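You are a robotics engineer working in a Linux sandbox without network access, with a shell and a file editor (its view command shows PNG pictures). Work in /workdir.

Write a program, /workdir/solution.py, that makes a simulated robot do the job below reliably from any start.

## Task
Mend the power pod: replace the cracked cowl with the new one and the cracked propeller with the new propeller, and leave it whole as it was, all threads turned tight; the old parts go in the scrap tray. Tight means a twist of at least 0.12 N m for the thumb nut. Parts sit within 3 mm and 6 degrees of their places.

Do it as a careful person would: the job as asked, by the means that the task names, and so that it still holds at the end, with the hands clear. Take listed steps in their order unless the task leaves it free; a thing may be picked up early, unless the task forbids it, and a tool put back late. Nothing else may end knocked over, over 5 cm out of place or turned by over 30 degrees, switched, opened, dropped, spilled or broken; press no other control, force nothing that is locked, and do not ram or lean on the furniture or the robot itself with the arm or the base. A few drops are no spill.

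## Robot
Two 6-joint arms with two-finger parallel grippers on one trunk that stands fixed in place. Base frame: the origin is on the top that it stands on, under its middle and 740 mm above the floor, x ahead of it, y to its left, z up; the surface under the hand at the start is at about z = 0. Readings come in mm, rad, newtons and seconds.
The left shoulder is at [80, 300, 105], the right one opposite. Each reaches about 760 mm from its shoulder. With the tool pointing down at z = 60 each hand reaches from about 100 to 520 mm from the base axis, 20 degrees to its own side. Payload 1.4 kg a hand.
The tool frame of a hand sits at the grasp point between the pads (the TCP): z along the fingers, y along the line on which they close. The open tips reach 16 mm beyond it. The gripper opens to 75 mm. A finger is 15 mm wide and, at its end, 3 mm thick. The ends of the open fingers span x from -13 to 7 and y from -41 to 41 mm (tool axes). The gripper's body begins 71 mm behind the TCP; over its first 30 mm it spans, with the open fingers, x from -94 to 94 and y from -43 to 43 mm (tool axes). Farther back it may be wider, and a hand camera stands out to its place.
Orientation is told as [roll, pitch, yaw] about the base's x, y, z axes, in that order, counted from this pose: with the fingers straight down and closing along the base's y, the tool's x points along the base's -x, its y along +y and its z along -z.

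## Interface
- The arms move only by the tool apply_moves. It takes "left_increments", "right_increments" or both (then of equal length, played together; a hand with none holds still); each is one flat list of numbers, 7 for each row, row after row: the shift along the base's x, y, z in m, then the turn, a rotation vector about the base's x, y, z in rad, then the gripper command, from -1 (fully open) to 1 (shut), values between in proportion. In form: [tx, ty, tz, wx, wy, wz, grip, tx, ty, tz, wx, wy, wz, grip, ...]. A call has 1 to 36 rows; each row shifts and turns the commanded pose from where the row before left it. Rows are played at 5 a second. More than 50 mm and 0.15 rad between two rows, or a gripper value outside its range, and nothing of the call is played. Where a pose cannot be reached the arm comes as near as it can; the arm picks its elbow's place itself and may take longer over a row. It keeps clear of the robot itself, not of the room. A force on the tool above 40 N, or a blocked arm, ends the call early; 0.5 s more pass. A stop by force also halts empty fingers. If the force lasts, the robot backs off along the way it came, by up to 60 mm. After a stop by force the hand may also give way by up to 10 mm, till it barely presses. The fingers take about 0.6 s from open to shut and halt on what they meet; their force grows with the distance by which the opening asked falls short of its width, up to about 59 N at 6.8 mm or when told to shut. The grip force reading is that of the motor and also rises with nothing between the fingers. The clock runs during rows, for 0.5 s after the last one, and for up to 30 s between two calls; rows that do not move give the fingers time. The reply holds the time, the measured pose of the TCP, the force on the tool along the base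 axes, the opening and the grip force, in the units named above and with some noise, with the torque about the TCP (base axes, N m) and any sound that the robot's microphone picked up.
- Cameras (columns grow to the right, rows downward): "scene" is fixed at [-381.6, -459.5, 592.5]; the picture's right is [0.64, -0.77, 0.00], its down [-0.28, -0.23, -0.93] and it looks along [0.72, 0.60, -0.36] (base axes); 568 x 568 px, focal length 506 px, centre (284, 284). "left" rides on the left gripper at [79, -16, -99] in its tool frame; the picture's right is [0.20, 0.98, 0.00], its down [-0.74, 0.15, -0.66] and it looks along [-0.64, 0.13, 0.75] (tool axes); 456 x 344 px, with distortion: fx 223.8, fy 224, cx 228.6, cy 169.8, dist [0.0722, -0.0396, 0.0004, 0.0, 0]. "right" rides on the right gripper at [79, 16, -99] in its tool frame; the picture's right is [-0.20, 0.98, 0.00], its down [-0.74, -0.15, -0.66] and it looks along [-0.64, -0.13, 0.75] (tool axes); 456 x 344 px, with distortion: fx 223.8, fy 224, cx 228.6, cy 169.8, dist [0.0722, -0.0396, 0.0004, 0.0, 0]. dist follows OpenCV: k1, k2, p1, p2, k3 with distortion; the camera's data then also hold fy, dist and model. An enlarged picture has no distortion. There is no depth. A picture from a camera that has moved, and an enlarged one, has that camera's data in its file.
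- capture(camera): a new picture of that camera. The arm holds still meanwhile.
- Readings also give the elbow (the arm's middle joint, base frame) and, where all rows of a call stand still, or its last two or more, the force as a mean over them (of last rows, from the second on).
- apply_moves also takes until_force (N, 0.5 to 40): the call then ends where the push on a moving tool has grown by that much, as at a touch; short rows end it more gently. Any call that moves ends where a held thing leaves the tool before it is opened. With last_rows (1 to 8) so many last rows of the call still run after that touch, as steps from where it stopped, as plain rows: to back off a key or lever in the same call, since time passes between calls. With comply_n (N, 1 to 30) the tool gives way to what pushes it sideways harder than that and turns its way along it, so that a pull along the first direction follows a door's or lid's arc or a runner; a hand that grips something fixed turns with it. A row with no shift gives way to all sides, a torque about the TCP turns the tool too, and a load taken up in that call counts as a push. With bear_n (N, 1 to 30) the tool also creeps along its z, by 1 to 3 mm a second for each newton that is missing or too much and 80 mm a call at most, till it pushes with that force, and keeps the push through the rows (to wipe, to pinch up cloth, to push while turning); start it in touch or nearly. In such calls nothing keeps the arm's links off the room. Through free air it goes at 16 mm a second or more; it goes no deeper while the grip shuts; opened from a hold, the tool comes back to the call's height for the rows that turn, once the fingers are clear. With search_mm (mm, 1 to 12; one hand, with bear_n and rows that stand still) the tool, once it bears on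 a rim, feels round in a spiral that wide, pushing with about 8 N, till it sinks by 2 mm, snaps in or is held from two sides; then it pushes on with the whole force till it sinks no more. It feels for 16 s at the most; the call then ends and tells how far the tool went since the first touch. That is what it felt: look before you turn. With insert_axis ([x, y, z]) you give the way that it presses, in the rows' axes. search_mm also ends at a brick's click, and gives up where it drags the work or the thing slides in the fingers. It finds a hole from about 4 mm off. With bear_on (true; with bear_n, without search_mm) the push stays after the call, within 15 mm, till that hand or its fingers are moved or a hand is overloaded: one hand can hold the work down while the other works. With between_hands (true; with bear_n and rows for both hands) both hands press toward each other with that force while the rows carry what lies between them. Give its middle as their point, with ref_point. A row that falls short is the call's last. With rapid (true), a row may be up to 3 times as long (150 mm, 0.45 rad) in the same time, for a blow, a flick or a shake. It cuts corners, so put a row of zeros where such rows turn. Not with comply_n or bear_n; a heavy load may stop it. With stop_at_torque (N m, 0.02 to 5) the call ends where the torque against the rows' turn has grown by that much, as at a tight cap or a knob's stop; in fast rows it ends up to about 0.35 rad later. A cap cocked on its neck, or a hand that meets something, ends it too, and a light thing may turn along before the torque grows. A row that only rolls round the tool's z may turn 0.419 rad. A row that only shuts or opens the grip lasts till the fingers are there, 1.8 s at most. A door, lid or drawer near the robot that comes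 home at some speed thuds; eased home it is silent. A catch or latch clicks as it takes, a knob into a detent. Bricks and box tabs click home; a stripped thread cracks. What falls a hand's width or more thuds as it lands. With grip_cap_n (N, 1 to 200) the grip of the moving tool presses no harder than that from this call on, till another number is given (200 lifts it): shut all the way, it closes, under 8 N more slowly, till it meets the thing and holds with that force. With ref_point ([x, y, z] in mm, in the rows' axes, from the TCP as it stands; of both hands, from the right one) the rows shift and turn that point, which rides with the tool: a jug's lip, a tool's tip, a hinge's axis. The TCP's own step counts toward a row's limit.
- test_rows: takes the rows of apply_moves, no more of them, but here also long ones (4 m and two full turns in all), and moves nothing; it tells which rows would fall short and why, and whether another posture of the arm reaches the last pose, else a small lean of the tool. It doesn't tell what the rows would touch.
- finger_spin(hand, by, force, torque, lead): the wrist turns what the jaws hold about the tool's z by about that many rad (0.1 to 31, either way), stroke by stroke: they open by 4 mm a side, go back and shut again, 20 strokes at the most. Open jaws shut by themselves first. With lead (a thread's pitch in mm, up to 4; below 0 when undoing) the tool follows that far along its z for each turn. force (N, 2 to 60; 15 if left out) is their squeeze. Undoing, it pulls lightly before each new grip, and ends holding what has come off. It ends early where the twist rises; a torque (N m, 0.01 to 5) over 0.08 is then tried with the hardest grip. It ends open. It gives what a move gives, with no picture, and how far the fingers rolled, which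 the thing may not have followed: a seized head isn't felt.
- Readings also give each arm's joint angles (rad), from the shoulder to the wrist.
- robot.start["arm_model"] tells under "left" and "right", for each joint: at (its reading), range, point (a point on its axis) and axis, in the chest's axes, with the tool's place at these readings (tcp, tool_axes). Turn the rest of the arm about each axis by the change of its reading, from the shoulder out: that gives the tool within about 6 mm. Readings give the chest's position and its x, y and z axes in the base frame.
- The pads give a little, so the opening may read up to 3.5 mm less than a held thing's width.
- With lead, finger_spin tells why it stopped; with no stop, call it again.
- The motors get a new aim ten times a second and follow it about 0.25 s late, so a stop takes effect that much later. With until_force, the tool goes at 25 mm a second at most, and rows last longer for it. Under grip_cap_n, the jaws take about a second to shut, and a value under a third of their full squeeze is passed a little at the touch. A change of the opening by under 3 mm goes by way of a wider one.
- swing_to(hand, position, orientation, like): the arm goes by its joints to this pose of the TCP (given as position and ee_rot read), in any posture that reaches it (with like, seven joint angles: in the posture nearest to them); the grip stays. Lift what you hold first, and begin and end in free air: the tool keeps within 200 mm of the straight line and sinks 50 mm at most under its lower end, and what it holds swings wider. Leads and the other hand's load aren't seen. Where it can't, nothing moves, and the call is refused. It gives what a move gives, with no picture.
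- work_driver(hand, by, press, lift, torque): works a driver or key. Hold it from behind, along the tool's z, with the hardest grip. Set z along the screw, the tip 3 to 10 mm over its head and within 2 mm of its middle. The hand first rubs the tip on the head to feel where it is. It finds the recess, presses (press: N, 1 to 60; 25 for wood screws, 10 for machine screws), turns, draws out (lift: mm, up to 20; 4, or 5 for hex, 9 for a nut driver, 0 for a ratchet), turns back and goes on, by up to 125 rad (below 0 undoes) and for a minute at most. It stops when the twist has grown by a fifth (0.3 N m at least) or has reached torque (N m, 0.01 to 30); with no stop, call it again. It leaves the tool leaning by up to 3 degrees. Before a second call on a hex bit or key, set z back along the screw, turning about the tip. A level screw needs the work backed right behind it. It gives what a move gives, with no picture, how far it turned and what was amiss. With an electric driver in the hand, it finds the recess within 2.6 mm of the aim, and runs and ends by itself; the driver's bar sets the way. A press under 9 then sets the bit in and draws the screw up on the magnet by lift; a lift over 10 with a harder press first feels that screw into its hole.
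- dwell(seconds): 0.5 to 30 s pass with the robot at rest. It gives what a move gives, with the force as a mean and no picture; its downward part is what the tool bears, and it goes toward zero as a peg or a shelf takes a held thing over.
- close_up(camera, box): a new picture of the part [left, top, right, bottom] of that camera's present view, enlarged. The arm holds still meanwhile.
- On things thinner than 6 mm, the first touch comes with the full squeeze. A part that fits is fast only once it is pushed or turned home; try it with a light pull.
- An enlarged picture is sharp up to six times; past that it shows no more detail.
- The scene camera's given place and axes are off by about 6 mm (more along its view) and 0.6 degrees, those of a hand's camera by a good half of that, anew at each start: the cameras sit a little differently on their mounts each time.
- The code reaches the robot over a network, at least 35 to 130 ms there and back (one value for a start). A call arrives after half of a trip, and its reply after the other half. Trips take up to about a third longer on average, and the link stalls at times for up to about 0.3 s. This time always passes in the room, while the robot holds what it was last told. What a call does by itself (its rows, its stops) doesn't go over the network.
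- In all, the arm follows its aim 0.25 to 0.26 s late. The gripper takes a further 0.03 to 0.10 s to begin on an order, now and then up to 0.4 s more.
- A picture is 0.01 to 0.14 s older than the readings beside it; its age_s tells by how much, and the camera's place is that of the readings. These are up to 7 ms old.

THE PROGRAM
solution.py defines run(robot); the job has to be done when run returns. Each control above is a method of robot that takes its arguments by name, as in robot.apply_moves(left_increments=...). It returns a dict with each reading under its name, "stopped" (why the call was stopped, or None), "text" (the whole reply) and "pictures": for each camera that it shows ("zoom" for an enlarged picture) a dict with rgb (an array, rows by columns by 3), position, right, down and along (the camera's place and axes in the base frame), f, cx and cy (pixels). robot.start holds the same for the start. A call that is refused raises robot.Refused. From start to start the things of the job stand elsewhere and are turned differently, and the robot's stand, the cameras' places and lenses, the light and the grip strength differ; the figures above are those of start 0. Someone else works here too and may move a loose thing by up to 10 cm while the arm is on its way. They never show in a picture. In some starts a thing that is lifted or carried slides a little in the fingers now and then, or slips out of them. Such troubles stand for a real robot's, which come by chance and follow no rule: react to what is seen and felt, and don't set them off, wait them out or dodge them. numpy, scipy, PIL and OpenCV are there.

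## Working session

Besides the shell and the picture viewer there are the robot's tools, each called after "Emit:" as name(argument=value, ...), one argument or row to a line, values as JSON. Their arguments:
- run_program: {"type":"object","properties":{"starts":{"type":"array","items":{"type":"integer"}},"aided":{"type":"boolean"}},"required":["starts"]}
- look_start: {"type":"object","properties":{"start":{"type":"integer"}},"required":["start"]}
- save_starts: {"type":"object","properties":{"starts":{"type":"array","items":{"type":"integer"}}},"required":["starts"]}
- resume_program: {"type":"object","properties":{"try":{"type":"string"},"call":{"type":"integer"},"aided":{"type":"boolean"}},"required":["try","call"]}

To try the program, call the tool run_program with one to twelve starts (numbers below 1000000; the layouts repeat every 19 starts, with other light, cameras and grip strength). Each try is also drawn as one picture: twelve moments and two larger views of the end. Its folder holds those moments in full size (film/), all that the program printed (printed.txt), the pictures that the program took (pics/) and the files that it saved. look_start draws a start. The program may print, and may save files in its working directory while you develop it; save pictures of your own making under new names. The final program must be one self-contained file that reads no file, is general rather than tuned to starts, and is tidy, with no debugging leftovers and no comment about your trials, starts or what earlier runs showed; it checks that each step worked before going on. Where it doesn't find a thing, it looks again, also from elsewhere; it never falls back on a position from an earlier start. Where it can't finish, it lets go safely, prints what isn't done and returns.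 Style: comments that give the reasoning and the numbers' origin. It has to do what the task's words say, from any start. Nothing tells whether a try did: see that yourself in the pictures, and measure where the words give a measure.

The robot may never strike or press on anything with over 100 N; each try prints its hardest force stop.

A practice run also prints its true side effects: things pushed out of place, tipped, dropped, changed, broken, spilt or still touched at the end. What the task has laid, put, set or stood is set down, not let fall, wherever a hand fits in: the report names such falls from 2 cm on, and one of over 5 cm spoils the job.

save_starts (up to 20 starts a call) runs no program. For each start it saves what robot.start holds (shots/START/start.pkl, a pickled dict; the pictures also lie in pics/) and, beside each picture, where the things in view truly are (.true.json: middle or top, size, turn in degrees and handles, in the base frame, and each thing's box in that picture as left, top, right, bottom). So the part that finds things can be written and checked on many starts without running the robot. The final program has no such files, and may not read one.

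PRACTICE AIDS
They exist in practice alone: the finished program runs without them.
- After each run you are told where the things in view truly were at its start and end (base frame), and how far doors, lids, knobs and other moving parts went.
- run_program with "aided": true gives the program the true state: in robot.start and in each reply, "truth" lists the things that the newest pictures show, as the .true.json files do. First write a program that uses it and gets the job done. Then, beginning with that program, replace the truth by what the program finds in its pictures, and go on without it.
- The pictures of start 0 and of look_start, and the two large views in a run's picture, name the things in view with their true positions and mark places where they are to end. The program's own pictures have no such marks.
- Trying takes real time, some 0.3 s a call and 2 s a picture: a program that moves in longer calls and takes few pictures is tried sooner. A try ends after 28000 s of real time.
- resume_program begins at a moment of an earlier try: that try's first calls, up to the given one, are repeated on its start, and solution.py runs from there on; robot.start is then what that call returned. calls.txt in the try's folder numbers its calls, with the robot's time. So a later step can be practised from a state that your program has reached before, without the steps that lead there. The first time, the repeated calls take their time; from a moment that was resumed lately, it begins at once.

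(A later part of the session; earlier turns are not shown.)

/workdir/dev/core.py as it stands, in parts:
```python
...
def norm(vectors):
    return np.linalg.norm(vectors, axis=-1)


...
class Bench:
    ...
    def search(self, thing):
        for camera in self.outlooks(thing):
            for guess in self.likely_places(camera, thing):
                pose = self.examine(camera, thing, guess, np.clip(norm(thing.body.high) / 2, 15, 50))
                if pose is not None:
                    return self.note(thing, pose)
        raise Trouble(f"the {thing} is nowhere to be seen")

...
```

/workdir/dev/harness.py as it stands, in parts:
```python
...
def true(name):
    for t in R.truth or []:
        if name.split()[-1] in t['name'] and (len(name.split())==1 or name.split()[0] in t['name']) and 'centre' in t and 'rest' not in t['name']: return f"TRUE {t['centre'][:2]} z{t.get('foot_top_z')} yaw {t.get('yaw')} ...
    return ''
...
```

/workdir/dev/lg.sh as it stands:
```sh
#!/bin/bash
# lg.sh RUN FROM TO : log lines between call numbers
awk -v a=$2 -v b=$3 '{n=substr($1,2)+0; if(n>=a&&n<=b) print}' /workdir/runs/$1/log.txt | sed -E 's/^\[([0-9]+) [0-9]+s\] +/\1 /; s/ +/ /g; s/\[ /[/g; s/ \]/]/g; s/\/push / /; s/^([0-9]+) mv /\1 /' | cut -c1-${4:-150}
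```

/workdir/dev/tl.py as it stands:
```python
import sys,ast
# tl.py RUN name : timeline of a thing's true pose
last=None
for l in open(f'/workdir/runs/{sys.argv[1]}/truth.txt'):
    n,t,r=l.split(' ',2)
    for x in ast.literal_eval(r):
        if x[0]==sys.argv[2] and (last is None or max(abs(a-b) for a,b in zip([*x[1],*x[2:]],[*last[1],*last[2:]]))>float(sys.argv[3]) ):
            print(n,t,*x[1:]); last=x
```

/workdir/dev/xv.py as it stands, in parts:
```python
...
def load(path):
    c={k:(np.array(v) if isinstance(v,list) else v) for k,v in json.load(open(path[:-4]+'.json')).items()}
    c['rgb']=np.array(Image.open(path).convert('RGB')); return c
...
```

View /tmp/m.png

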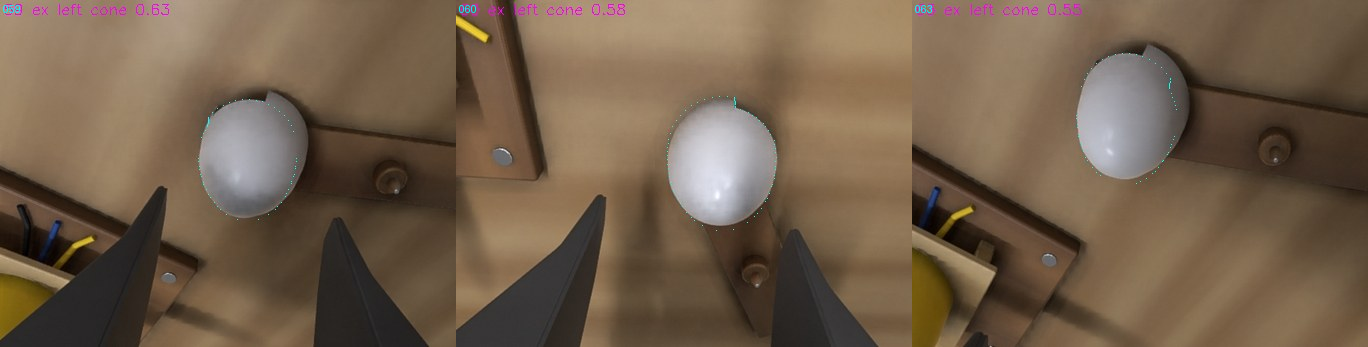

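```bash
cd /workdir; python3 -c "
import json
for t in json.load(open('shots/8/pics/000_scene.true.json'))['things']: print(t)
" | cut -c1-330
```

```text
{'name': 'new cowl', 'centre': [369.0, 439.0, 26.0], 'size': [57.0, 57.0, 51.0], 'yaw': 21.0, 'tilt': 0, 'foot_top_z': [0.0, 51.0], 'box': [215, 292, 239, 322]}
{'name': 'spinner backplate', 'centre': [367.0, 305.0, 95.0], 'size': [46.0, 46.0, 8.0], 'yaw': -90.0, 'tilt': 0, 'foot_top_z': [91.0, 99.0], 'box': [254, 299, 273, 309]}
{'name': 'new propeller', 'centre': [211.0, 425.0, 20.0], 'size': [196.0, 19.0, 9.0], 'yaw': -65.0, 'tilt': 0, 'foot_top_z': [15.0, 24.0], 'box': [174, 332, 217, 345]}
{'name': 'spinner cone', 'centre': [367.0, 305.0, 124.0], 'size': [45.0, 46.0, 50.0], 'yaw': -90.0, 'tilt': 0, 'foot_top_z': [99.0, 149.0], 'box': [254, 281, 274, 306]}
{'name': 'cracked cowl', 'centre': [367.0, 305.0, 62.0], 'size': [57.0, 57.0, 51.0], 'yaw': -90.0, 'tilt': 0, 'foot_top_z': [36.0, 87.0], 'box': [251, 305, 277, 331]}
{'name': 'cracked propeller', 'centre': [367.0, 305.0, 103.0], 'size': [196.0, 19.0, 9.0], 'yaw': -90.0, 'tilt': 0, 'foot_top_z': [99.0, 108.0], 'box': [235, 283, 295, 316]}
{'name': 'scrap', 'top': [329.0, 125.0, 4.0], 'size': [144.0, 244.0], 'yaw': -87.0}
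{'name': 'red plug', 'centre': [434.0, -275.0, 6.0], 'size': [11.0, 11.0, 50.0], 'yaw': -90.0, 'tilt': 90, 'foot_top_z': [0.0, 11.0], 'box': [498, 441, 514, 456]}
{'name': 'orange plug', 'centre': [430.0, -330.0, 6.0], 'size': [12.0, 12.0, 42.0], 'yaw': -90.0, 'tilt': 90, 'foot_top_z': [0.0, 12.0], 'box': [526, 457, 541, 472]}
{'name': 'red plug', 'centre': [434.0, -215.0, 6.0], 'size': [11.0, 11.0, 50.0], 'yaw': -90.0, 'tilt': 90, 'foot_top_z': [0.0, 11.0], 'box': [469, 425, 485, 440]}
{'name': 'red lead', 'centre': [313.0, -245.0, 3.0], 'corners': [[236.0, -265.0, 2.0], [411.0, -275.0, 6.0], [411.0, -215.0, 6.0], [236.0, -225.0, 2.0]], 'top_z': 6.0, 'box': [442, 438, 500, 506]}
{'name': 'black plug', 'centre': [434.0, -160.0, 6.0], 'size': [11.0, 11.0, 50.0], 'yaw': -90.0, 'tilt': 90, 'foot_top_z': [0.0, 11.0]}
{'name': 'black lead', 'centre': [313.0, -130.0, 3.0], 'corners': [[236.0, -150.0, 2.0], [411.0, -160.0, 6.0], [411.0, -100.0, 6.0], [236.0, -110.0, 2.0]], 'top_z': 6.0, 'box': [366, 409, 420, 470]}
{'name': 'propeller rest', 'centre': [211.0, 425.0, 12.0], 'size': [120.0, 32.0, 23.0], 'yaw': -65.0, 'tilt': 0, 'foot_top_z': [0.0, 23.0], 'box': [177, 334, 204, 352]}
{'name': 'black plug', 'centre': [434.0, -100.0, 6.0], 'size': [11.0, 11.0, 50.0], 'yaw': -90.0, 'tilt': 90, 'foot_top_z': [0.0, 11.0], 'box': [419, 399, 430, 411]}
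{'name': 'wiring chart', 'centre': [699.0, -435.0, 173.0], 'size': [420.0, 148.0, 347.0], 'yaw': -90.0, 'tilt': 0, 'foot_top_z': [0.0, 347.0], 'box': [547, 333, 568, 400]}
```

```bash
cd /workdir; for r in 032_start9 032_start1; do grep -n "STEP\|TROUBLE" runs/$r/log.txt | tail -8; done; dev/lg.sh 032_start9 325 365 170
```

```text
234:[201 336s] STEP 7 backplate on the pod real 451
256:[224 369s] STEP 8 new propeller on the pod real 496
277:[246 403s] STEP 9 washer on the pod real 545
299:[267 435s] STEP 10 thumb nut on the pod real 586
378:[344 599s] STEP 11 cone on the pod real 804
399:[376 634s] TROUBLE the cone does not go home
433:[427 686s] TROUBLE the cone does not go home
467:[478 737s] TROUBLE the cone does not go home
216:[179 272s] STEP 6 new cowl on the pod real 356
237:[196 304s] STEP 7 backplate on the pod real 397
259:[215 335s] STEP 8 new propeller on the pod real 440
280:[232 366s] STEP 9 washer on the pod real 483
302:[251 395s] STEP 10 thumb nut on the pod real 523
381:[326 542s] STEP 11 cone on the pod real 707
396:[342 564s] TROUBLE the left hand does not reach [367. 304. 149.]
438:[376 621s] TROUBLE the cone does not go home
325 tighten/grip 1 [367.1 305.7 133.9] [-0. -4. 101.1] F [0.6 -0.6 0.1] Tz -0.03 gap 19.5 
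326 tighten 13 [367.4 305.8 133.3] [0.5 -4.7 -98.3] F [3.9 0.5 1.8] Tz 0.05 gap 19.4 
327 tighten 13 [367.3 306. 134.2] [-0.2 -3.8 101.3] F [5.9 0. 2.9] Tz -0.03 gap 37.6 
328 tighten/move 2 [366.1 305.2 134.6] [0.1 -3.9 101.1] F [0.7 0.6 0.2] Tz -0.01 gap 37.6 
329 tighten/grip 1 [366.6 305.3 134.] [0.1 -3.9 101.1] F [-0.6 -0.2 -0.9] Tz -0.03 gap 19.7 
330 tighten 33 [366.9 306.2 133.4] [0.5 -4.5 -98.3] F [1.3 -0.2 1.1] Tz 0.04 gap 19.6 
331 tighten 13 [369.3 304.3 133.2] [-0.3 -4. 100.8] F [3.1 0.4 0.9] Tz -0.06 gap 36.7 
332 tighten/move 2 [365.8 304.9 134.5] [0.2 -4.1 101.2] F [1. 0. 1.2] Tz -0.01 gap 36.7 
333 tighten/grip 1 [366.2 304.5 134.5] [0.1 -4.1 101.1] F [0.5 -0.4 0.] Tz -0.04 gap 20.1 
334 tighten 33 [367.1 305.7 133.6] [0.6 -5.5 -52.4] F [-1.9 -0.3 -0.4] Tz -0.09 gap 20.1 stopped in row 26 (left hand): the torque grew by the amount asked; the commanded
335 tighten/snug 2 [366.9 305.9 133.9] [0.6 -5.5 -52.6] F [1.7 -0.6 0.6] Tz 0.12 gap 20.1 
336 tighten/snug 2 [366.6 305.4 133.9] [0.5 -5.4 -53.7] F [0. -0.7 1.5] Tz 0.18 gap 20.1 
337 tighten/snug 2 [367.2 305.8 133.9] [0.6 -5.4 -54.7] F [0.6 -0.8 1.2] Tz 0.25 gap 20.1 
338 tighten/snug 2 [366.9 306.2 133.9] [0.6 -5.3 -56.3] F [5.7 0.2 3.3] Tz 0.25 gap 20.1 
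339 tighten/snug 2 [366.9 306.2 133.4] [0.5 -5.4 -57.8] F [0.4 0.2 1.] Tz 0.27 gap 20.1 
340 tighten/snug 2 [366.8 306. 133.8] [0.5 -5.3 -58.9] F [2.2 -0.1 1.1] Tz 0.25 gap 20.1 
341 tighten/snug 2 [366.9 305.6 133.9] [0.6 -5.4 -59.9] F [1.7 -0.3 2.1] Tz 0.42 gap 20.1 
342 tighten 2 [366.7 306.1 133.9] [0.5 -5.4 -59.5] F [0.2 -0.8 -0.8] Tz 0.02 gap 20.1 
343 tighten 5 [365. 304.2 134.3] [-0.2 -3.7 0.9] F [-6.8 0.1 -3.5] Tz -0.06 gap 37.2 
344 tighten/move 5 [367.2 305.7 159.4] [0.1 -8.8 1.3] F [-0.3 -0.4 -1.] Tz 0.03 gap 37.2 
344 STEP 11 cone on the pod real 804
359 PLAN cone on the pod [243.3 323.1 28.9] [0. -8. 7.2]
360 fetch/travel 12 [244. 324. 79.8] [-0.1 -8.5 7.5] F [1.9 0. 1.3] Tz 0.05 gap 62.2 
361 fit 53 ex left cone 0.98/60 [244.7 323.3 1.4] [0. -0.2 5.1] d [-0. -0. 0.9]
361 -> [244.7 323.3 1.4] [0. 0. 5.1] TRUE [243.0, 323.0] z[0.0, 50.0] yaw -84.0 tilt 0
362 fetch/move 7 [242.1 323.4 38.1] [0. -8.2 7.3] F [-0.2 0.2 1.1] Tz -0.03 gap 62.2 
363 fetch/move 4 [243.4 323.2 29.4] [0. -7.4 7.2] F [3.9 0.9 0.4] Tz 0.0 gap 62.2 
364 fetch/grip 1 [242.9 323.3 28.2] [0.1 -7.4 7.2] F [-0.9 -0.4 0.3] Tz 0.03 gap 43.6 
365 fetch/lift 9 [243.6 323.5 72.] [0.1 -6.9 7.1] F [-0.5 -1. -1.2] Tz 0.04 gap 43.6 
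```

```bash
cd /workdir; dev/lg.sh 032_start9 366 378 170; echo; dev/lg.sh 032_start9 415 428 170; echo;  dev/lg.sh 032_start9 515 540 170; python3 dev/tl.py 032_start9 'spinner cone' 0.5 | awk '$1>365 && $1<380'; python3 dev/tl.py 032_start9 'new propeller' 0.5 | tail -5
```

```text
366 put_on/travel 12 [364.2 305.5 170.7] [0.3 -10. 1.6] F [0.1 0.1 0.6] Tz 0.01 gap 43.6 
367 fit 54 hold 0.83/55 [367.8 305.8 143.9] [0.1 -3.7 0.] d [0.6 0. -0.1]
367 grasp [0.9 -0.1 26.8] [0.4 6.2 1.7] room [367.8 305.8 143.9] [0.1 -3.7 0.] TRUE [366.0, 306.0] z[142.0, 195.0] yaw -90.0 tilt 3
368 fit 55 pod 0.87/258 [367. 305.5 0.3] [-0. -0.1 -0.3] d [-0.2 -0.1 0.3]
369 find_shaft/move 4 [367. 305. 158.1] [0.2 -6.7 1.5] F [-2.4 0.5 -1.5] Tz -0.01 gap 43.6 
370 put_on/find_shaft 2 [365.4 304.9 157.6] [0.1 -6.2 1.6] F [-0.2 0. -1.7] Tz 0.0 gap 43.6 
371 find_shaft/press 18 [365.1 303.4 146.1] [0.1 -5.7 0.9] F [-4.2 -0.1 -2.4] Tz -0.03 gap 43.6 
372 put_on 6 [364.6 304.3 127.9] [-0. -5.3 1.2] F [1.4 -0.4 1.1] Tz 0.01 gap 43.6 
373 put_on/press 4 [363.9 304.3 125.2] [-0. -6. 1.2] F [2. -0.9 5.7] Tz 0.01 gap 43.6 
374 put_on/press 13 [363.7 304.3 125.8] [-0. -6.9 1.2] F [2. -0.7 7.4] Tz 0.0 gap 43.6 
375 put_on/press 13 [364.2 304.3 125.5] [-0. -7.2 1.2] F [1.2 -0.6 9.3] Tz -0.02 gap 43.6 
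376 put_on/press 13 [363.6 304.2 125.4] [-0.1 -7.5 1.3] F [1.4 0.2 12.1] Tz -0.03 gap 43.6 
376 TROUBLE the cone does not go home
376 RECOVER
377 recover 10 [363.5 304. 160.2] [-0.3 -7. 1.2] F [-0.4 -0.1 -0.4] Tz -0.03 gap 43.6 

415 fetch/grip 1 [233. 366. 28.7] [-0.1 -7.8 20.9] F [-1.4 0.6 1.3] Tz -0.02 gap 43.5 
416 fetch/lift 9 [232.8 365.1 72.3] [-0.1 -7.6 20.9] F [0.4 0.4 -1.3] Tz -0.02 gap 43.5 
417 put_on/travel 13 [365.6 305.5 171.] [-0. -8.2 1.2] F [-5.9 0.6 -4.2] Tz -0.07 gap 43.5 
418 fit 59 hold 0.93/61 [369. 305.3 144.] [0.6 -1.4 -0.2] d [1.5 -0.2 0.4]
418 grasp [0.8 0.1 27.4] [-0.5 6.9 1.4] room [369. 305.3 144.] [0.6 -1.4 -0.2] TRUE [368.0, 305.0] z[144.0, 195.0] yaw -90.0 tilt 1
419 fit 60 pod 0.86/257 [367. 305.4 0.] [0.1 0.1 -0.3] d [-0.2 -0.1 0.]
420 find_shaft/move 4 [364.4 306.4 159.9] [-0.3 -6.7 1.2] F [0.8 0. -0.6] Tz -0.02 gap 43.5 
421 put_on/find_shaft 2 [364.3 305.3 157.8] [-0.9 -6.7 1.2] F [0. -0.1 0.2] Tz 0.0 gap 43.5 
422 find_shaft/press 18 [364.5 304.8 145.2] [-0.9 -6.5 0.9] F [1.3 0. -0.2] Tz -0.01 gap 43.5 
423 put_on 6 [364.9 304. 129.] [-1. -6.2 0.9] F [1.6 0.6 0.] Tz -0.04 gap 43.5 
424 put_on/press 4 [364.9 304. 125.8] [-1. -7.1 0.9] F [4.5 0.7 6.] Tz -0.05 gap 43.5 
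425 put_on/press 13 [364.8 304.7 125.8] [-1. -7.9 1.1] F [1. -0.4 7.7] Tz -0.01 gap 43.5 
426 put_on/press 13 [364.7 304.7 126.2] [-1. -8.3 1.1] F [1.2 -0.3 10.7] Tz 0.0 gap 43.5 
427 put_on/press 13 [364.1 304.6 125.6] [-1. -8.6 1.2] F [0.7 -1. 11.4] Tz 0.02 gap 43.5 
427 TROUBLE the cone does not go home
427 RECOVER
428 recover 10 [363.6 305.5 157.2] [-1.2 -8.3 1.3] F [-1. -0.5 -1.7] Tz 0.03 gap 43.5 

515 fetch/move 7 [230.1 364.3 36.] [-0. -7.8 20.4] F [-0.7 0.3 0.6] Tz -0.03 gap 62.0 
516 fetch/move 3 [231.5 365.5 30.] [-0. -8. 20.5] F [-0.9 -0.9 0.6] Tz -0.01 gap 62.0 
517 fetch/grip 1 [230.6 365.9 28.7] [0. -7.8 20.3] F [0.6 0.1 -0.4] Tz -0.01 gap 43.6 
518 fetch/lift 9 [231.3 366.7 72.3] [0. -7.7 20.3] F [-0.7 -0.7 -1.2] Tz -0.02 gap 43.6 
519 put_on/travel 13 [364.9 305.1 173.6] [-0. -10.3 1.6] F [-0.3 0.5 0.7] Tz 0.01 gap 43.6 
520 fit 69 hold 0.87/57 [367.8 305.9 145.7] [1. -3.7 0.1] d [0.7 0.7 -0.4]
520 grasp [1.7 0.1 27.6] [-0.7 6.5 1.6] room [367.8 305.9 145.7] [1. -3.7 0.1] TRUE [366.0, 305.0] z[144.0, 197.0] yaw -90.0 tilt 3
521 fit 70 pod 0.84/250 [367.6 305.6 0.2] [0. -0.1 -0.3] d [0.3 0.1 0.2]
522 find_shaft/move 4 [366.9 304.9 158.3] [-0.8 -7. 1.6] F [-1.8 -0.1 0.1] Tz 0.02 gap 43.6 
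523 put_on/find_shaft 2 [366.6 305.4 158.4] [-0.7 -6.5 1.] F [-0.3 -0.5 -0.6] Tz 0.02 gap 43.6 
524 find_shaft/press 18 [365.8 304.2 145.8] [-1.2 -5.9 0.8] F [1.9 -0.5 1.4] Tz -0.03 gap 43.6 
525 put_on 6 [365.2 304.8 129.2] [-1.2 -5.7 0.9] F [1.3 0.5 0.7] Tz -0.02 gap 43.6 
526 put_on/press 4 [366.5 306.3 126.7] [-0.9 -6.6 1.] F [2.5 0.3 6.9] Tz -0.02 gap 43.6 {'heard': 'snap'}
527 put_on/release 3 [366.7 306.3 127.2] [-0.9 -6.7 1.] F [-2.9 -0.4 -0.5] Tz -0.03 gap 43.6 
528 put_on/release/grip 1 [366.7 306.1 127.2] [-1. -6.7 0.9] F [-0.8 -1. -0.2] Tz 0.0 gap 57.6 
529 release/move 6 [367.5 306.6 171.] [-0.9 -11.1 0.8] F [-0.6 -0.2 -1.8] Tz 0.0 gap 57.6 
530 withdraw/travel 8 [252.1 389.1 198.] [-0.2 -15.9 25.3] F [2. 0. 0.9] Tz 0.02 gap 74.9 
530 END real 1087
366 614.2 [366.0, 306.0, 169.0] -90.0 3
369 616.1 [369.0, 305.0, 156.0] -90.0 1
370 617.1 [367.0, 305.0, 156.0] -90.0 1
371 621.3 [366.0, 302.0, 144.0] -91.0 2
372 623.1 [366.0, 303.0, 126.0] -91.0 2
373 624.5 [365.0, 303.0, 124.0] -91.0 1
376 634.2 [364.0, 303.0, 124.0] -91.0 1
377 636.8 [365.0, 303.0, 158.0] -91.0 1
379 639.8 [230.0, 367.0, 139.0] -71.0 1
377 636.8 [367.0, 305.0, 103.0] -90.0 0
424 675.9 [367.0, 305.0, 103.0] -90.0 1
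428 688.1 [367.0, 305.0, 103.0] -90.0 0
475 727.4 [367.0, 305.0, 103.0] -90.0 1
479 739.6 [367.0, 305.0, 103.0] -90.0 0
```

```bash
cd /workdir; for r in 031_start0 031_start2 031_start3 032_start4 032_start7 032_start16 032_start17 032_start18; do echo == $r; n=$(grep "STEP 11" runs/$r/log.txt | sed -E 's/^\[([0-9]+).*/\1/'); dev/lg.sh $r $n 9999 150 | grep -A40 "grasp" | grep -v "withdraw\|END\|release\|fit"; done
```

```text
== 031_start0
431 grasp [5. 0.1 29.1] [1.3 11.9 0.9] room [367.3 304.2 143.8] [-1. -0.8 -0.1] TRUE [368.0, 303.0] z[143.0, 194.0] yaw -90.0 tilt 1
433 find_shaft/move 4 [366.2 304.6 159.9] [0.9 -11.8 1.1] F [-0.7 -0.4 -0.8] Tz 0.01 gap 42.9 
434 put_on/find_shaft 2 [365.6 304.2 159.] [0.9 -11.9 1.1] F [1.7 -0.1 1.2] Tz -0.05 gap 42.9 
435 find_shaft/press 18 [364.4 304.3 148.7] [1.4 -12. 0.8] F [1.2 0.3 0.9] Tz -0.01 gap 42.9 
436 put_on 6 [365.1 303.3 131.9] [1.3 -12. 0.8] F [1.3 0.8 1.1] Tz -0.01 gap 42.9 
437 put_on/press 4 [365.4 304.3 129.] [1.3 -12.5 1.] F [2.5 -0.4 5.8] Tz 0.01 gap 42.8 {'heard': 'snap'}
== 031_start2
359 grasp [-0.5 -0.3 29.2] [4.2 1.3 60.6] room [368.6 303.7 142.3] [-1.1 -1.4 0.3] TRUE [372.0, 307.0] z[146.0, 197.0] yaw -90.0 tilt 1
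361 find_shaft/move 5 [365.3 300.1 160.8] [1.3 -3.7 60.4] F [1.7 0.8 1.4] Tz 0.0 gap 43.0 
362 put_on/find_shaft 2 [365.6 300.7 159.7] [1.4 -4.1 60.2] F [1.8 0.1 0.8] Tz 0.01 gap 43.0 
363 find_shaft/press 18 [366.7 300.8 148.2] [1.2 -4.6 60.] F [-0.3 -0.5 -1.4] Tz -0.03 gap 43.0 
364 put_on 6 [367.7 301.5 131.8] [1.1 -4.7 60.1] F [0.8 0.7 1.7] Tz 0.01 gap 43.0 
365 put_on/press 4 [367.2 301.5 128.6] [0.7 -5. 60.1] F [1.5 1.8 7.1] Tz -0.03 gap 43.0 {'heard': 'snap'}
== 031_start3
340 grasp [-0.6 0.4 28.] [0.4 -0.4 0.8] room [368.6 307.3 143.] [-0.6 -0.4 -0.1] TRUE [370.0, 306.0] z[142.0, 193.0] yaw -90.0 tilt 0
342 find_shaft/move 4 [364.9 305.8 157.5] [0. 1. 0.5] F [2.1 1.3 1.1] Tz -0.01 gap 43.4 
343 put_on/find_shaft 2 [365.5 305. 159.1] [0.3 0.5 1.] F [-0.7 0.5 -0.9] Tz -0.01 gap 43.4 
344 find_shaft/press 18 [365.2 304. 149.4] [1. 0.1 0.7] F [0.1 0.4 0.8] Tz -0.02 gap 43.4 
345 put_on 6 [366.9 304.3 133.4] [1. 0.2 0.9] F [0.1 0.4 -0.3] Tz -0.02 gap 43.4 
346 put_on/press 4 [368.1 306. 127.3] [1. -0.6 1.1] F [2.6 1.5 5.8] Tz 0.05 gap 43.4 {'heard': 'snap'}
== 032_start4
334 grasp [-2.7 -0.1 27.6] [0.8 -0.5 101.9] room [364.9 303.5 144.9] [-1.1 -3.5 -0.6] TRUE [365.0, 307.0] z[144.0, 196.0] yaw -90.0 tilt 2
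336 find_shaft/move 4 [372. 299.8 159.2] [0.5 -0.9 101.3] F [-1.4 0.3 -1.3] Tz -0.03 gap 42.5 
337 put_on/find_shaft 2 [370.3 299.9 157.7] [0.9 -0.9 101.4] F [2.4 1.3 0.3] Tz -0.01 gap 42.5 
338 find_shaft/press 18 [368. 299.5 144.6] [1. -1.2 101.2] F [1. -0.4 1.1] Tz -0.02 gap 42.5 
339 put_on 6 [368.4 300.1 129.4] [1. -1.2 101.4] F [0.9 -0.3 0.4] Tz 0.04 gap 42.5 
340 put_on/press 4 [369.8 300.7 127.1] [-0.2 -1.2 101.4] F [2.5 1.1 7.5] Tz 0.0 gap 42.4 {'heard': 'snap'}
== 032_start7
343 grasp [2.3 0.3 27.3] [0.2 -7.2 -178.5] room [367.4 302.9 143.4] [0.2 1. -179.8] TRUE [365.0, 303.0] z[143.0, 193.0] yaw -90.0 tilt 0
345 find_shaft/move 4 [367.8 304.1 160.6] [-0.3 -7.4 1.7] F [-0.7 0.5 -0.4] Tz -0.02 gap 43.5 {'head pan, tilt': [0.641, 1.082]}
346 put_on/find_shaft 2 [367.3 304.2 157.9] [-0.2 -7.1 1.5] F [-0.7 0.1 0.7] Tz 0.04 gap 43.5 {'head pan, tilt': [0.641, 1.082]}
347 find_shaft/press 18 [367.7 303.5 146.2] [-0.6 -6.8 0.9] F [0.3 0.6 0.5] Tz -0.01 gap 43.5 {'head pan, tilt': [0.641, 1.082]}
348 put_on 6 [367.1 303.3 128.4] [-0.6 -6.6 1.] F [1.2 0.1 2.5] Tz -0.02 gap 43.5 {'head pan, tilt': [0.641, 1.082]}
349 put_on/press 4 [367.6 304.6 126.9] [-0.6 -7.5 1.2] F [2. 0.7 5.7] Tz 0.03 gap 43.5 {'head pan, tilt': [0.641, 1.082], 'heard': 'snap'}
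== 032_start16
366 grasp [1.4 0. 28.1] [-4.6 5.7 -44.] room [323.2 53.4 144.7] [-0.9 -0.2 0.7] TRUE [319.0, 52.0] z[143.0, 194.0] yaw -90.0 tilt 1
368 find_shaft/move 4 [319.4 55.8 158.3] [0.7 -6.6 -43.] F [0.9 -1.4 0.3] Tz 0.03 gap 42.2 
369 put_on/find_shaft 2 [319.3 56.5 157.9] [0.6 -7.2 -42.8] F [0.9 -1.9 0.6] Tz 0.02 gap 42.2 
370 find_shaft/press 18 [317.6 55.5 146.] [0.4 -7.3 -43.2] F [1.7 -1.6 0.8] Tz -0.02 gap 42.2 
371 put_on 6 [319.5 55.6 130.9] [0.6 -7.5 -43.1] F [0.1 -1. 0.5] Tz 0.0 gap 42.0 
372 put_on/press 4 [318.8 55.8 128.6] [0.5 -8.1 -43.1] F [1.8 -2.2 6.9] Tz -0.02 gap 42.0 {'heard': 'snap'}
== 032_start17
347 grasp [1.6 -0.2 30.1] [5.7 -5.2 136.1] room [320.6 56.1 143.4] [-0.2 0.6 -179.8] TRUE [314.0, 55.0] z[144.0, 194.0] yaw -90.0 tilt 0
349 find_shaft/move 4 [321.7 57.9 162.6] [-0.4 -7.3 -43.2] F [0.2 -0.6 -0.3] Tz 0.03 gap 41.2 
350 put_on/find_shaft 2 [320.9 57.6 157.5] [-0.4 -7.2 -43.2] F [1.3 -1.3 0.1] Tz 0.04 gap 41.2 
351 find_shaft/press 18 [320.9 57.1 147.4] [-0.8 -7.4 -43.2] F [1.8 -2.1 1.8] Tz 0.0 gap 41.2 
352 put_on 6 [321.8 56.6 131.3] [-0.7 -7.3 -43.2] F [2.2 -1.5 1.6] Tz 0.02 gap 41.2 
353 put_on/press 4 [321.6 56.2 128.1] [-0.6 -8.2 -43.3] F [2.1 -2. 4.3] Tz -0.01 gap 41.2 {'heard': 'snap'}
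== 032_start18
396 grasp [1.3 0.1 27.6] [-4.6 5.9 -45.7] room [319.3 53.7 145.4] [-1.3 -0.1 0.8] TRUE [316.0, 53.0] z[145.0, 197.0] yaw -90.0 tilt 1
398 find_shaft/move 4 [317.3 57.2 157.6] [0.4 -7.1 -44.6] F [0.7 -0.4 1.1] Tz 0.0 gap 42.2 
399 put_on/find_shaft 2 [318.4 56.9 157.4] [1.1 -7.2 -44.8] F [-2.8 3.9 -3.2] Tz -0.07 gap 42.2 
400 find_shaft/press 18 [316.8 55.8 147.2] [1. -7.1 -45.] F [0.6 -0.2 0.5] Tz -0.06 gap 42.2 
401 put_on 6 [317. 55.5 127.9] [1. -6.7 -45.] F [0.4 -1.3 0.4] Tz 0.02 gap 42.2 
402 put_on/press 4 [317.3 55.2 125.1] [1. -7.5 -45.] F [1.1 -3.1 3.7] Tz 0.01 gap 42.2 
403 put_on/press 13 [318.6 56.3 125.6] [1.1 -8.3 -44.9] F [2. -2.8 6.6] Tz -0.08 gap 42.2 {'heard': 'snap'}
```

```bash
cd /workdir; for r in 031_start0 031_start2 031_start3 032_start1 032_start4 032_start7 032_start8 032_start9 032_start16 032_start17 032_start18; do echo -n "$r: "; python3 dev/tl.py $r 'new propeller' 0.5 | awk '$5+0<106 && $5+0>100 {printf "%s:%s ", $1, $6}'; echo; grep "PLAN washer\|PLAN backplate on the pod\|PLAN cone on the pod" runs/$r/log.txt | sed -E 's/^\[[^]]*\] PLAN //; s/ +/ /g' | cut -c1-90 | tr '\n' ';'; echo; done; sed -n 1,3p runs/032_start9/truth.txt | tail -1 | cut -c1-100
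```

```text
031_start0: 246:-90.0 248:-90.0 273:-90.0 
washer on the table [363.9 305. 125.7] [ -0. -12. 0.9];backplate on the pod [147.3 543.2 18.2] [ 0. -12. 70.3];washer on the pod [195.2 143.1 21.2] [ -0. -12. -49.3];cone on the pod [230.1 234. 30.3] [ 0. -12. -21.2];
031_start2: 242:-90.0 244:-89.0 245:-89.0 261:-89.0 262:-89.0 
washer on the table [366.9 302.8 124.8] [0. 0. 0.5];backplate on the pod [191. 495.7 18.5] [ 0. 0. 56.2];washer on the pod [273.2 451.3 17.6] [ 0. 0. 35.4];cone on the pod [231.6 364.9 29.4] [ 0. -4. 20.7];
031_start3: 233:-90.0 235:-90.0 252:-90.0 253:-90.0 254:-90.0 
washer on the table [367.1 306.2 124.8] [0. 0. 1.1];backplate on the pod [195.8 457.5 17.6] [ 0. 0. 49.2];washer on the pod [243.1 202.6 17.7] [ 0. 0. -28.];cone on the pod [232.3 365. 28.1] [ 0. 0. 20.6];
032_start1: 229:-90.0 231:-90.0 373:-90.0 374:-90.0 376:-90.0 377:-90.0 
washer on the table [367.6 302.9 124.8] [ 0. 0. 40.6];backplate on the pod [252.9 224. 17. ] [ 0. 0. 18.5];washer on the pod [256.2 368.4 16.6] [ 0. 0. 59.3];cone on the pod [271.4 151. 29.2] [ 0. 0. 24.9];cone on the pod [272.3 146.9 30.9] [ 0. 0. -35.7];cone on the pod [233.8 220.7 27.8] [ 0. 0. -4.5];cone on the pod [272.3 149.2 30.5] [ 0. 0. -35.3];
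032_start4: 217:-90.0 218:-90.0 219:-90.0 236:-90.0 238:-90.0 
washer on the table [367.6 303.4 124.8] [0. 0. 0.6];backplate on the pod [230. 101.3 17.8] [ 0. 0. -49.4];washer on the pod [244.2 200.9 16.3] [ 0. 0. -28.3];cone on the pod [232.9 365.6 28.6] [ 0. 0. 20.7];
032_start7: 227:-90.0 228:-90.0 230:-90.0 247:-90.0 249:-90.0 
washer on the table [368.2 304. 124.8] [ 0. 0. 80.7];backplate on the pod [125.1 126. 19.5] [ 0. 0. -69.5];washer on the pod [139.3 520. 19.2] [ 0. 0. 70.2];cone on the pod [262.2 351. 29.5] [-0. -8. -6.];
032_start8: 233:-90.0 234:-90.0 235:-90.0 252:-90.0 254:-90.0 
washer on the table [364.5 307.3 124.8] [ 0. 0. 41.4];backplate on the pod [124.6 126.9 18.8] [ 0. 0. -69.5];washer on the pod [269.5 298.6 15.2] [ 0. 0. 79.6];cone on the pod [271.9 448.9 28.7] [ 0. 0. 95.1];cone on the pod [240. 369.3 23. ] [ 0. 0. 81.];cone on the pod [231.8 367.9 31.3] [ 0. 0. 21.6];cone on the pod [240.9 369.2 21.7] [ 0. 0. 80.9];cone on the pod [228.2 365.9 27.8] [ 0. 0. -18.6];cone on the pod [228.5 365.7 27.8] [ 0. 0. -18.7];cone on the pod [216.6 363.1 51.4] [ 0. 0. -18.1];cone on the pod [227.5 367.4 43.4] [ 0. 0. 21.9];cone on the pod [228.3 366. 27.8] [ 0. 0. -18.6];cone on the pod [217.7 363.7 48.3] [ 0. 0. -18.];cone on the pod [227.7 367.5 43.2] [ 0. 0. 21.9];cone on the pod [217.1 363.3 50.1] [ 0. 0. -18.1];cone on the pod [227.8 367.2 42.7] [ 0. 0. 21.8];cone on the pod [236.7 367.7 29.1] [ 0. 0. -39.1];cone on the pod [232. 367. 33.2] [ 0. 0. 21.3];cone on the pod [238.1 368.9 28.1] [ 0. 0. 101.2];cone on the pod [216.1 363. 51.8] [ 0. 0. -18.];cone on the pod [227.6 367.6 43.4] [ 0. 0. 22.];cone on the pod [215.9 362.8 52.6] [ 0. 0. -18.1];cone on the pod [227.7 367.5 43.7] [ 0. 0. 21.9];cone on the pod [238. 368.5 27.9] [ 0. 0. 101.];
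032_start9: 242:-91.0 243:-91.0 245:-91.0 264:-91.0 265:-90.0 267:-90.0 373:-90.0 377:-90.0 424:-90.0 428:-90.0 475:-90.0 479:-90.0 
washer on the table [365.8 305.5 125.5] [-0. -8. 1.];backplate on the pod [122.9 471.8 20.6] [ 0. -8. 90.1];washer on the pod [195.9 140.4 21. ] [ 0. -8. -49.6];cone on the pod [243.3 323.1 28.9] [ 0. -8. 7.2];cone on the pod [233. 366.9 29.9] [ 0. -8. 21.2];cone on the pod [231.7 366. 29.2] [ 0. -8. 21.1];cone on the pod [230.2 365.8 29.4] [ 0. -8. 21.2];
032_start16: 238:89.0 240:89.0 256:89.0 258:89.0 
washer on the table [321.2 55.1 124.8] [ 0. 0. 56.9];backplate on the pod [266.5 408.9 15.8] [ 0. 0. 27.8];washer on the pod [245.3 200.5 16.9] [ 0. 0. 11.8];cone on the pod [146.9 61.1 29.4] [ 0. -8. -70.];
032_start17: 234:90.0 237:90.0 254:90.0 255:90.0 
washer on the table [322.3 55.9 124.8] [ 0. 0. 37.1];backplate on the pod [250. 435.4 15.7] [ 0. 0. 35.5];washer on the pod [237.9 346.1 14.8] [ 0. 0. 14.6];cone on the pod [212.3 126.1 28.6] [ 0. -8. -68.9];
032_start18: 239:-90.0 240:-90.0 241:-90.0 
washer on the table [318.2 56.7 125.5] [ -0. -8. -43.3];backplate on the pod [287.7 355.8 17.7] [ 0. -8. 13.8];washer on the pod [315.3 269.9 17.8] [-0. -8. -6.7];cone on the pod [149.6 59.4 30.5] [ 0. -8. -69.5];
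3 4.5 [('new cowl', [377.0, 411.0, 26.0], -103.0, 0), ('spinner backplate', [367.0, 305.0, 95.0], -9
```

```bash
cd /workdir; cat solution.py; python3 dev/tl.py 032_start15 'cracked propeller' 0.9 | head -8; dev/lg.sh 032_start15 110 135 170
```

```text
import sys; sys.path.insert(0,'/workdir/dev')
import harness
def run(robot):
    harness.go(robot)
1 0 [317.0, 55.0, 103.0] -90.0 0
96 165.1 [317.0, 54.0, 103.0] -127.0 0
127 212.9 [317.0, 55.0, 103.0] -117.0 1
128 215.2 [318.0, 56.0, 141.0] -117.0 1
129 218.8 [351.0, -237.0, 181.0] 167.0 8
131 221.8 [411.0, -253.0, 126.0] 148.0 2
133 225.1 [416.0, -254.0, 32.0] 147.0 3
134 226.8 [419.0, -255.0, 26.0] 148.0 10
110 fit 22 mount 0.88/72 [264.9 -40.2 209.3] [0.2 -15.2 53.7] d [-1.5 4.7 0.2]
111 fit 23 cal 0.62/250 [311.9 61.7 2.1] [1.4 2. -0.1] d [-6.3 4.3 2.1]
112 calibrate/move 3 [260.6 -45.3 172.8] [-0.3 -5.8 54.5] F [1.6 3.6 1.7] Tz -0.06 gap 75.1 
113 fit 24 cal 0.66/257 [318.5 57.1 0.3] [0.2 0.1 0.5] d [0.2 -0.3 0.3]
114 calibrate/move 4 [291.8 0.4 188.1] [-0.2 -19. 54.3] F [-0.7 -1. -1.7] Tz 0.0 gap 75.1 
115 fit 25 cal 0.68/258 [318.8 57.4 0.6] [0.2 -0.1 0.3] d [0.6 0. 0.6]
116 calibrate/move 8 [317.6 2.3 190.1] [-8.9 -9.4 99.6] F [-1.4 -2.5 -1.1] Tz -0.02 gap 75.1 
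117 fit 26 cal 0.73/303 [316.6 56.6 0.4] [-0. 0.1 0.6] d [-1.6 -0.8 0.4]
118 calibrate/move 15 [264.2 10.5 188.] [8.8 -8.4 9.] F [0.7 1.7 0.7] Tz 0.01 gap 75.1 
119 fit 27 cal 0.70/289 [318.8 56.6 0.1] [0.3 -0.2 0.3] d [0.6 -0.7 0.1]
120 calibrate/move 8 [269.6 -35.1 180.4] [0.6 -9.9 53.5] F [1.1 1.2 0.5] Tz -0.02 gap 75.1 
121 fit 28 cal 0.67/267 [318.2 57.6 -0.3] [-0.1 0.1 0.4] d [0. 0.2 -0.3]
121 CAL right [0.4 0.1 -0.2 -0. 2. -0.7] [-2.1 -0.1 -2.] [318.2 57.4 0.] [0. 0. 0.4]
121 PLAN cracked propeller in the scrap tray [318.2 54.5 116.8] [0. -16. 90.4]
122 fetch/travel 10 [319.2 52.7 149.7] [-0.7 -16.6 90.4] F [-7.2 -7.9 -5.1] Tz 0.05 gap 26.9 
123 fit 29 pod 0.68/197 [318. 58. -0.4] [0. 0. 0.4] d [-0.2 0.6 -0.4]
124 fit 30 ex right cracked propeller 0.46/63 [318.1 57.2 98.7] [-0.1 -0.2 121.9] d [-0.1 -0.2 -0.3]
124 -> None TRUE [317.0, 54.0] z[99.0, 108.0] yaw -127.0 tilt 0
125 fetch/move 5 [316.5 53.9 121.2] [0.3 -15.4 90.7] F [-4.5 -6.6 -4.4] Tz 0.06 gap 26.9 
126 fetch/move 3 [317.9 56.1 117.5] [-0.1 -16.2 90.6] F [3.7 4.1 2.1] Tz 0.04 gap 26.9 
127 fetch/grip 1 [317.9 54.6 118.] [-0.1 -16.2 90.5] F [1.9 1.3 0.3] Tz 0.04 gap 15.8 
128 fetch/lift 8 [319.6 54.4 153.9] [-0.1 -16.4 90.4] F [-7.4 -8.6 -5.4] Tz -0.05 gap 15.8 
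129 set_down/aimed_at/travel 15 [350. -238.3 193.] [0.2 -9.7 14.6] F [-0.1 0.7 -1.4] Tz -0.02 gap 15.8 
130 fit 31 ex right scrap tray 0.97/57 [417.1 -216.3 -2.8] [0.5 -0. 84.7] d [-4. -8.4 -2.8]
130 -> [415.4 -216.7 -0.] [0. 0. 84.7] TRUE [418.0, -213.0] z[0.0, 30.0] yaw -96.0 tilt 0
131 set_down/travel 8 [408.6 -254. 137.7] [-0.3 -15.8 -4.8] F [0.5 0.8 1.3] Tz -0.03 gap 15.7 
132 fit 32 hold 0.54/69 [411.8 -254.4 119.4] [-1.5 -0.4 -96.8] d [-4.7 0.4 -0.7]
132 grasp [2.2 -0.1 18.2] [17.7 0.3 89.6] room [411.3 -254.3 119.7] [-1.9 -0.1 -94.5] TRUE [411.0, -253.0] z[118.0, 134.0] yaw 148.0 tilt 2
133 set_down/move 9 [413.2 -255. 43.5] [0.4 -19.7 -6.4] F [1.2 -0.2 5.] Tz 0.01 gap 15.7 
134 set_down/touch_down 5 [415.6 -255.8 37.7] [0.1 -20.9 -6.5] F [-1.6 1.8 6.2] Tz 0.02 gap 15.8 
134 TROUBLE the cracked propeller came down on something
134 RECOVER
```

```bash
cd /workdir; grep -h " hold " runs/03[012]*/log.txt | python3 -c "
import sys,re,numpy as np
D=[];S=[]
for l in sys.stdin:
    s=float(re.search(r'hold (\S+)/',l).group(1)); d=np.array(l.split('d [')[1].strip(' ]\n').split(),float); D.append(np.linalg.norm(d)); S.append(s)
D=np.array(D);S=np.array(S);print(len(D),np.percentile(D,[50,90,95,99]).round(1),np.sort(D)[-12:].round(1),np.sort(S)[:15])"
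grep -l "left the\|slip\|slid" runs/03*/log.txt runs/03*/calls.txt; grep -h "heard" runs/03[12]*/log.txt | sed -E "s/.*'heard': //" | sort | uniq -c
```

```text
179 [ 1.4  2.9  3.8 13.1] [ 3.7  3.7  3.8  4.   4.2  4.6  4.8  6.5 11.9 13.  13.4 15.4] [0.37 0.41 0.42 0.45 0.54 0.54 0.58 0.58 0.59 0.6  0.61 0.61 0.61 0.61
 0.62]
     14 'pop'}
     10 'snap'}
```

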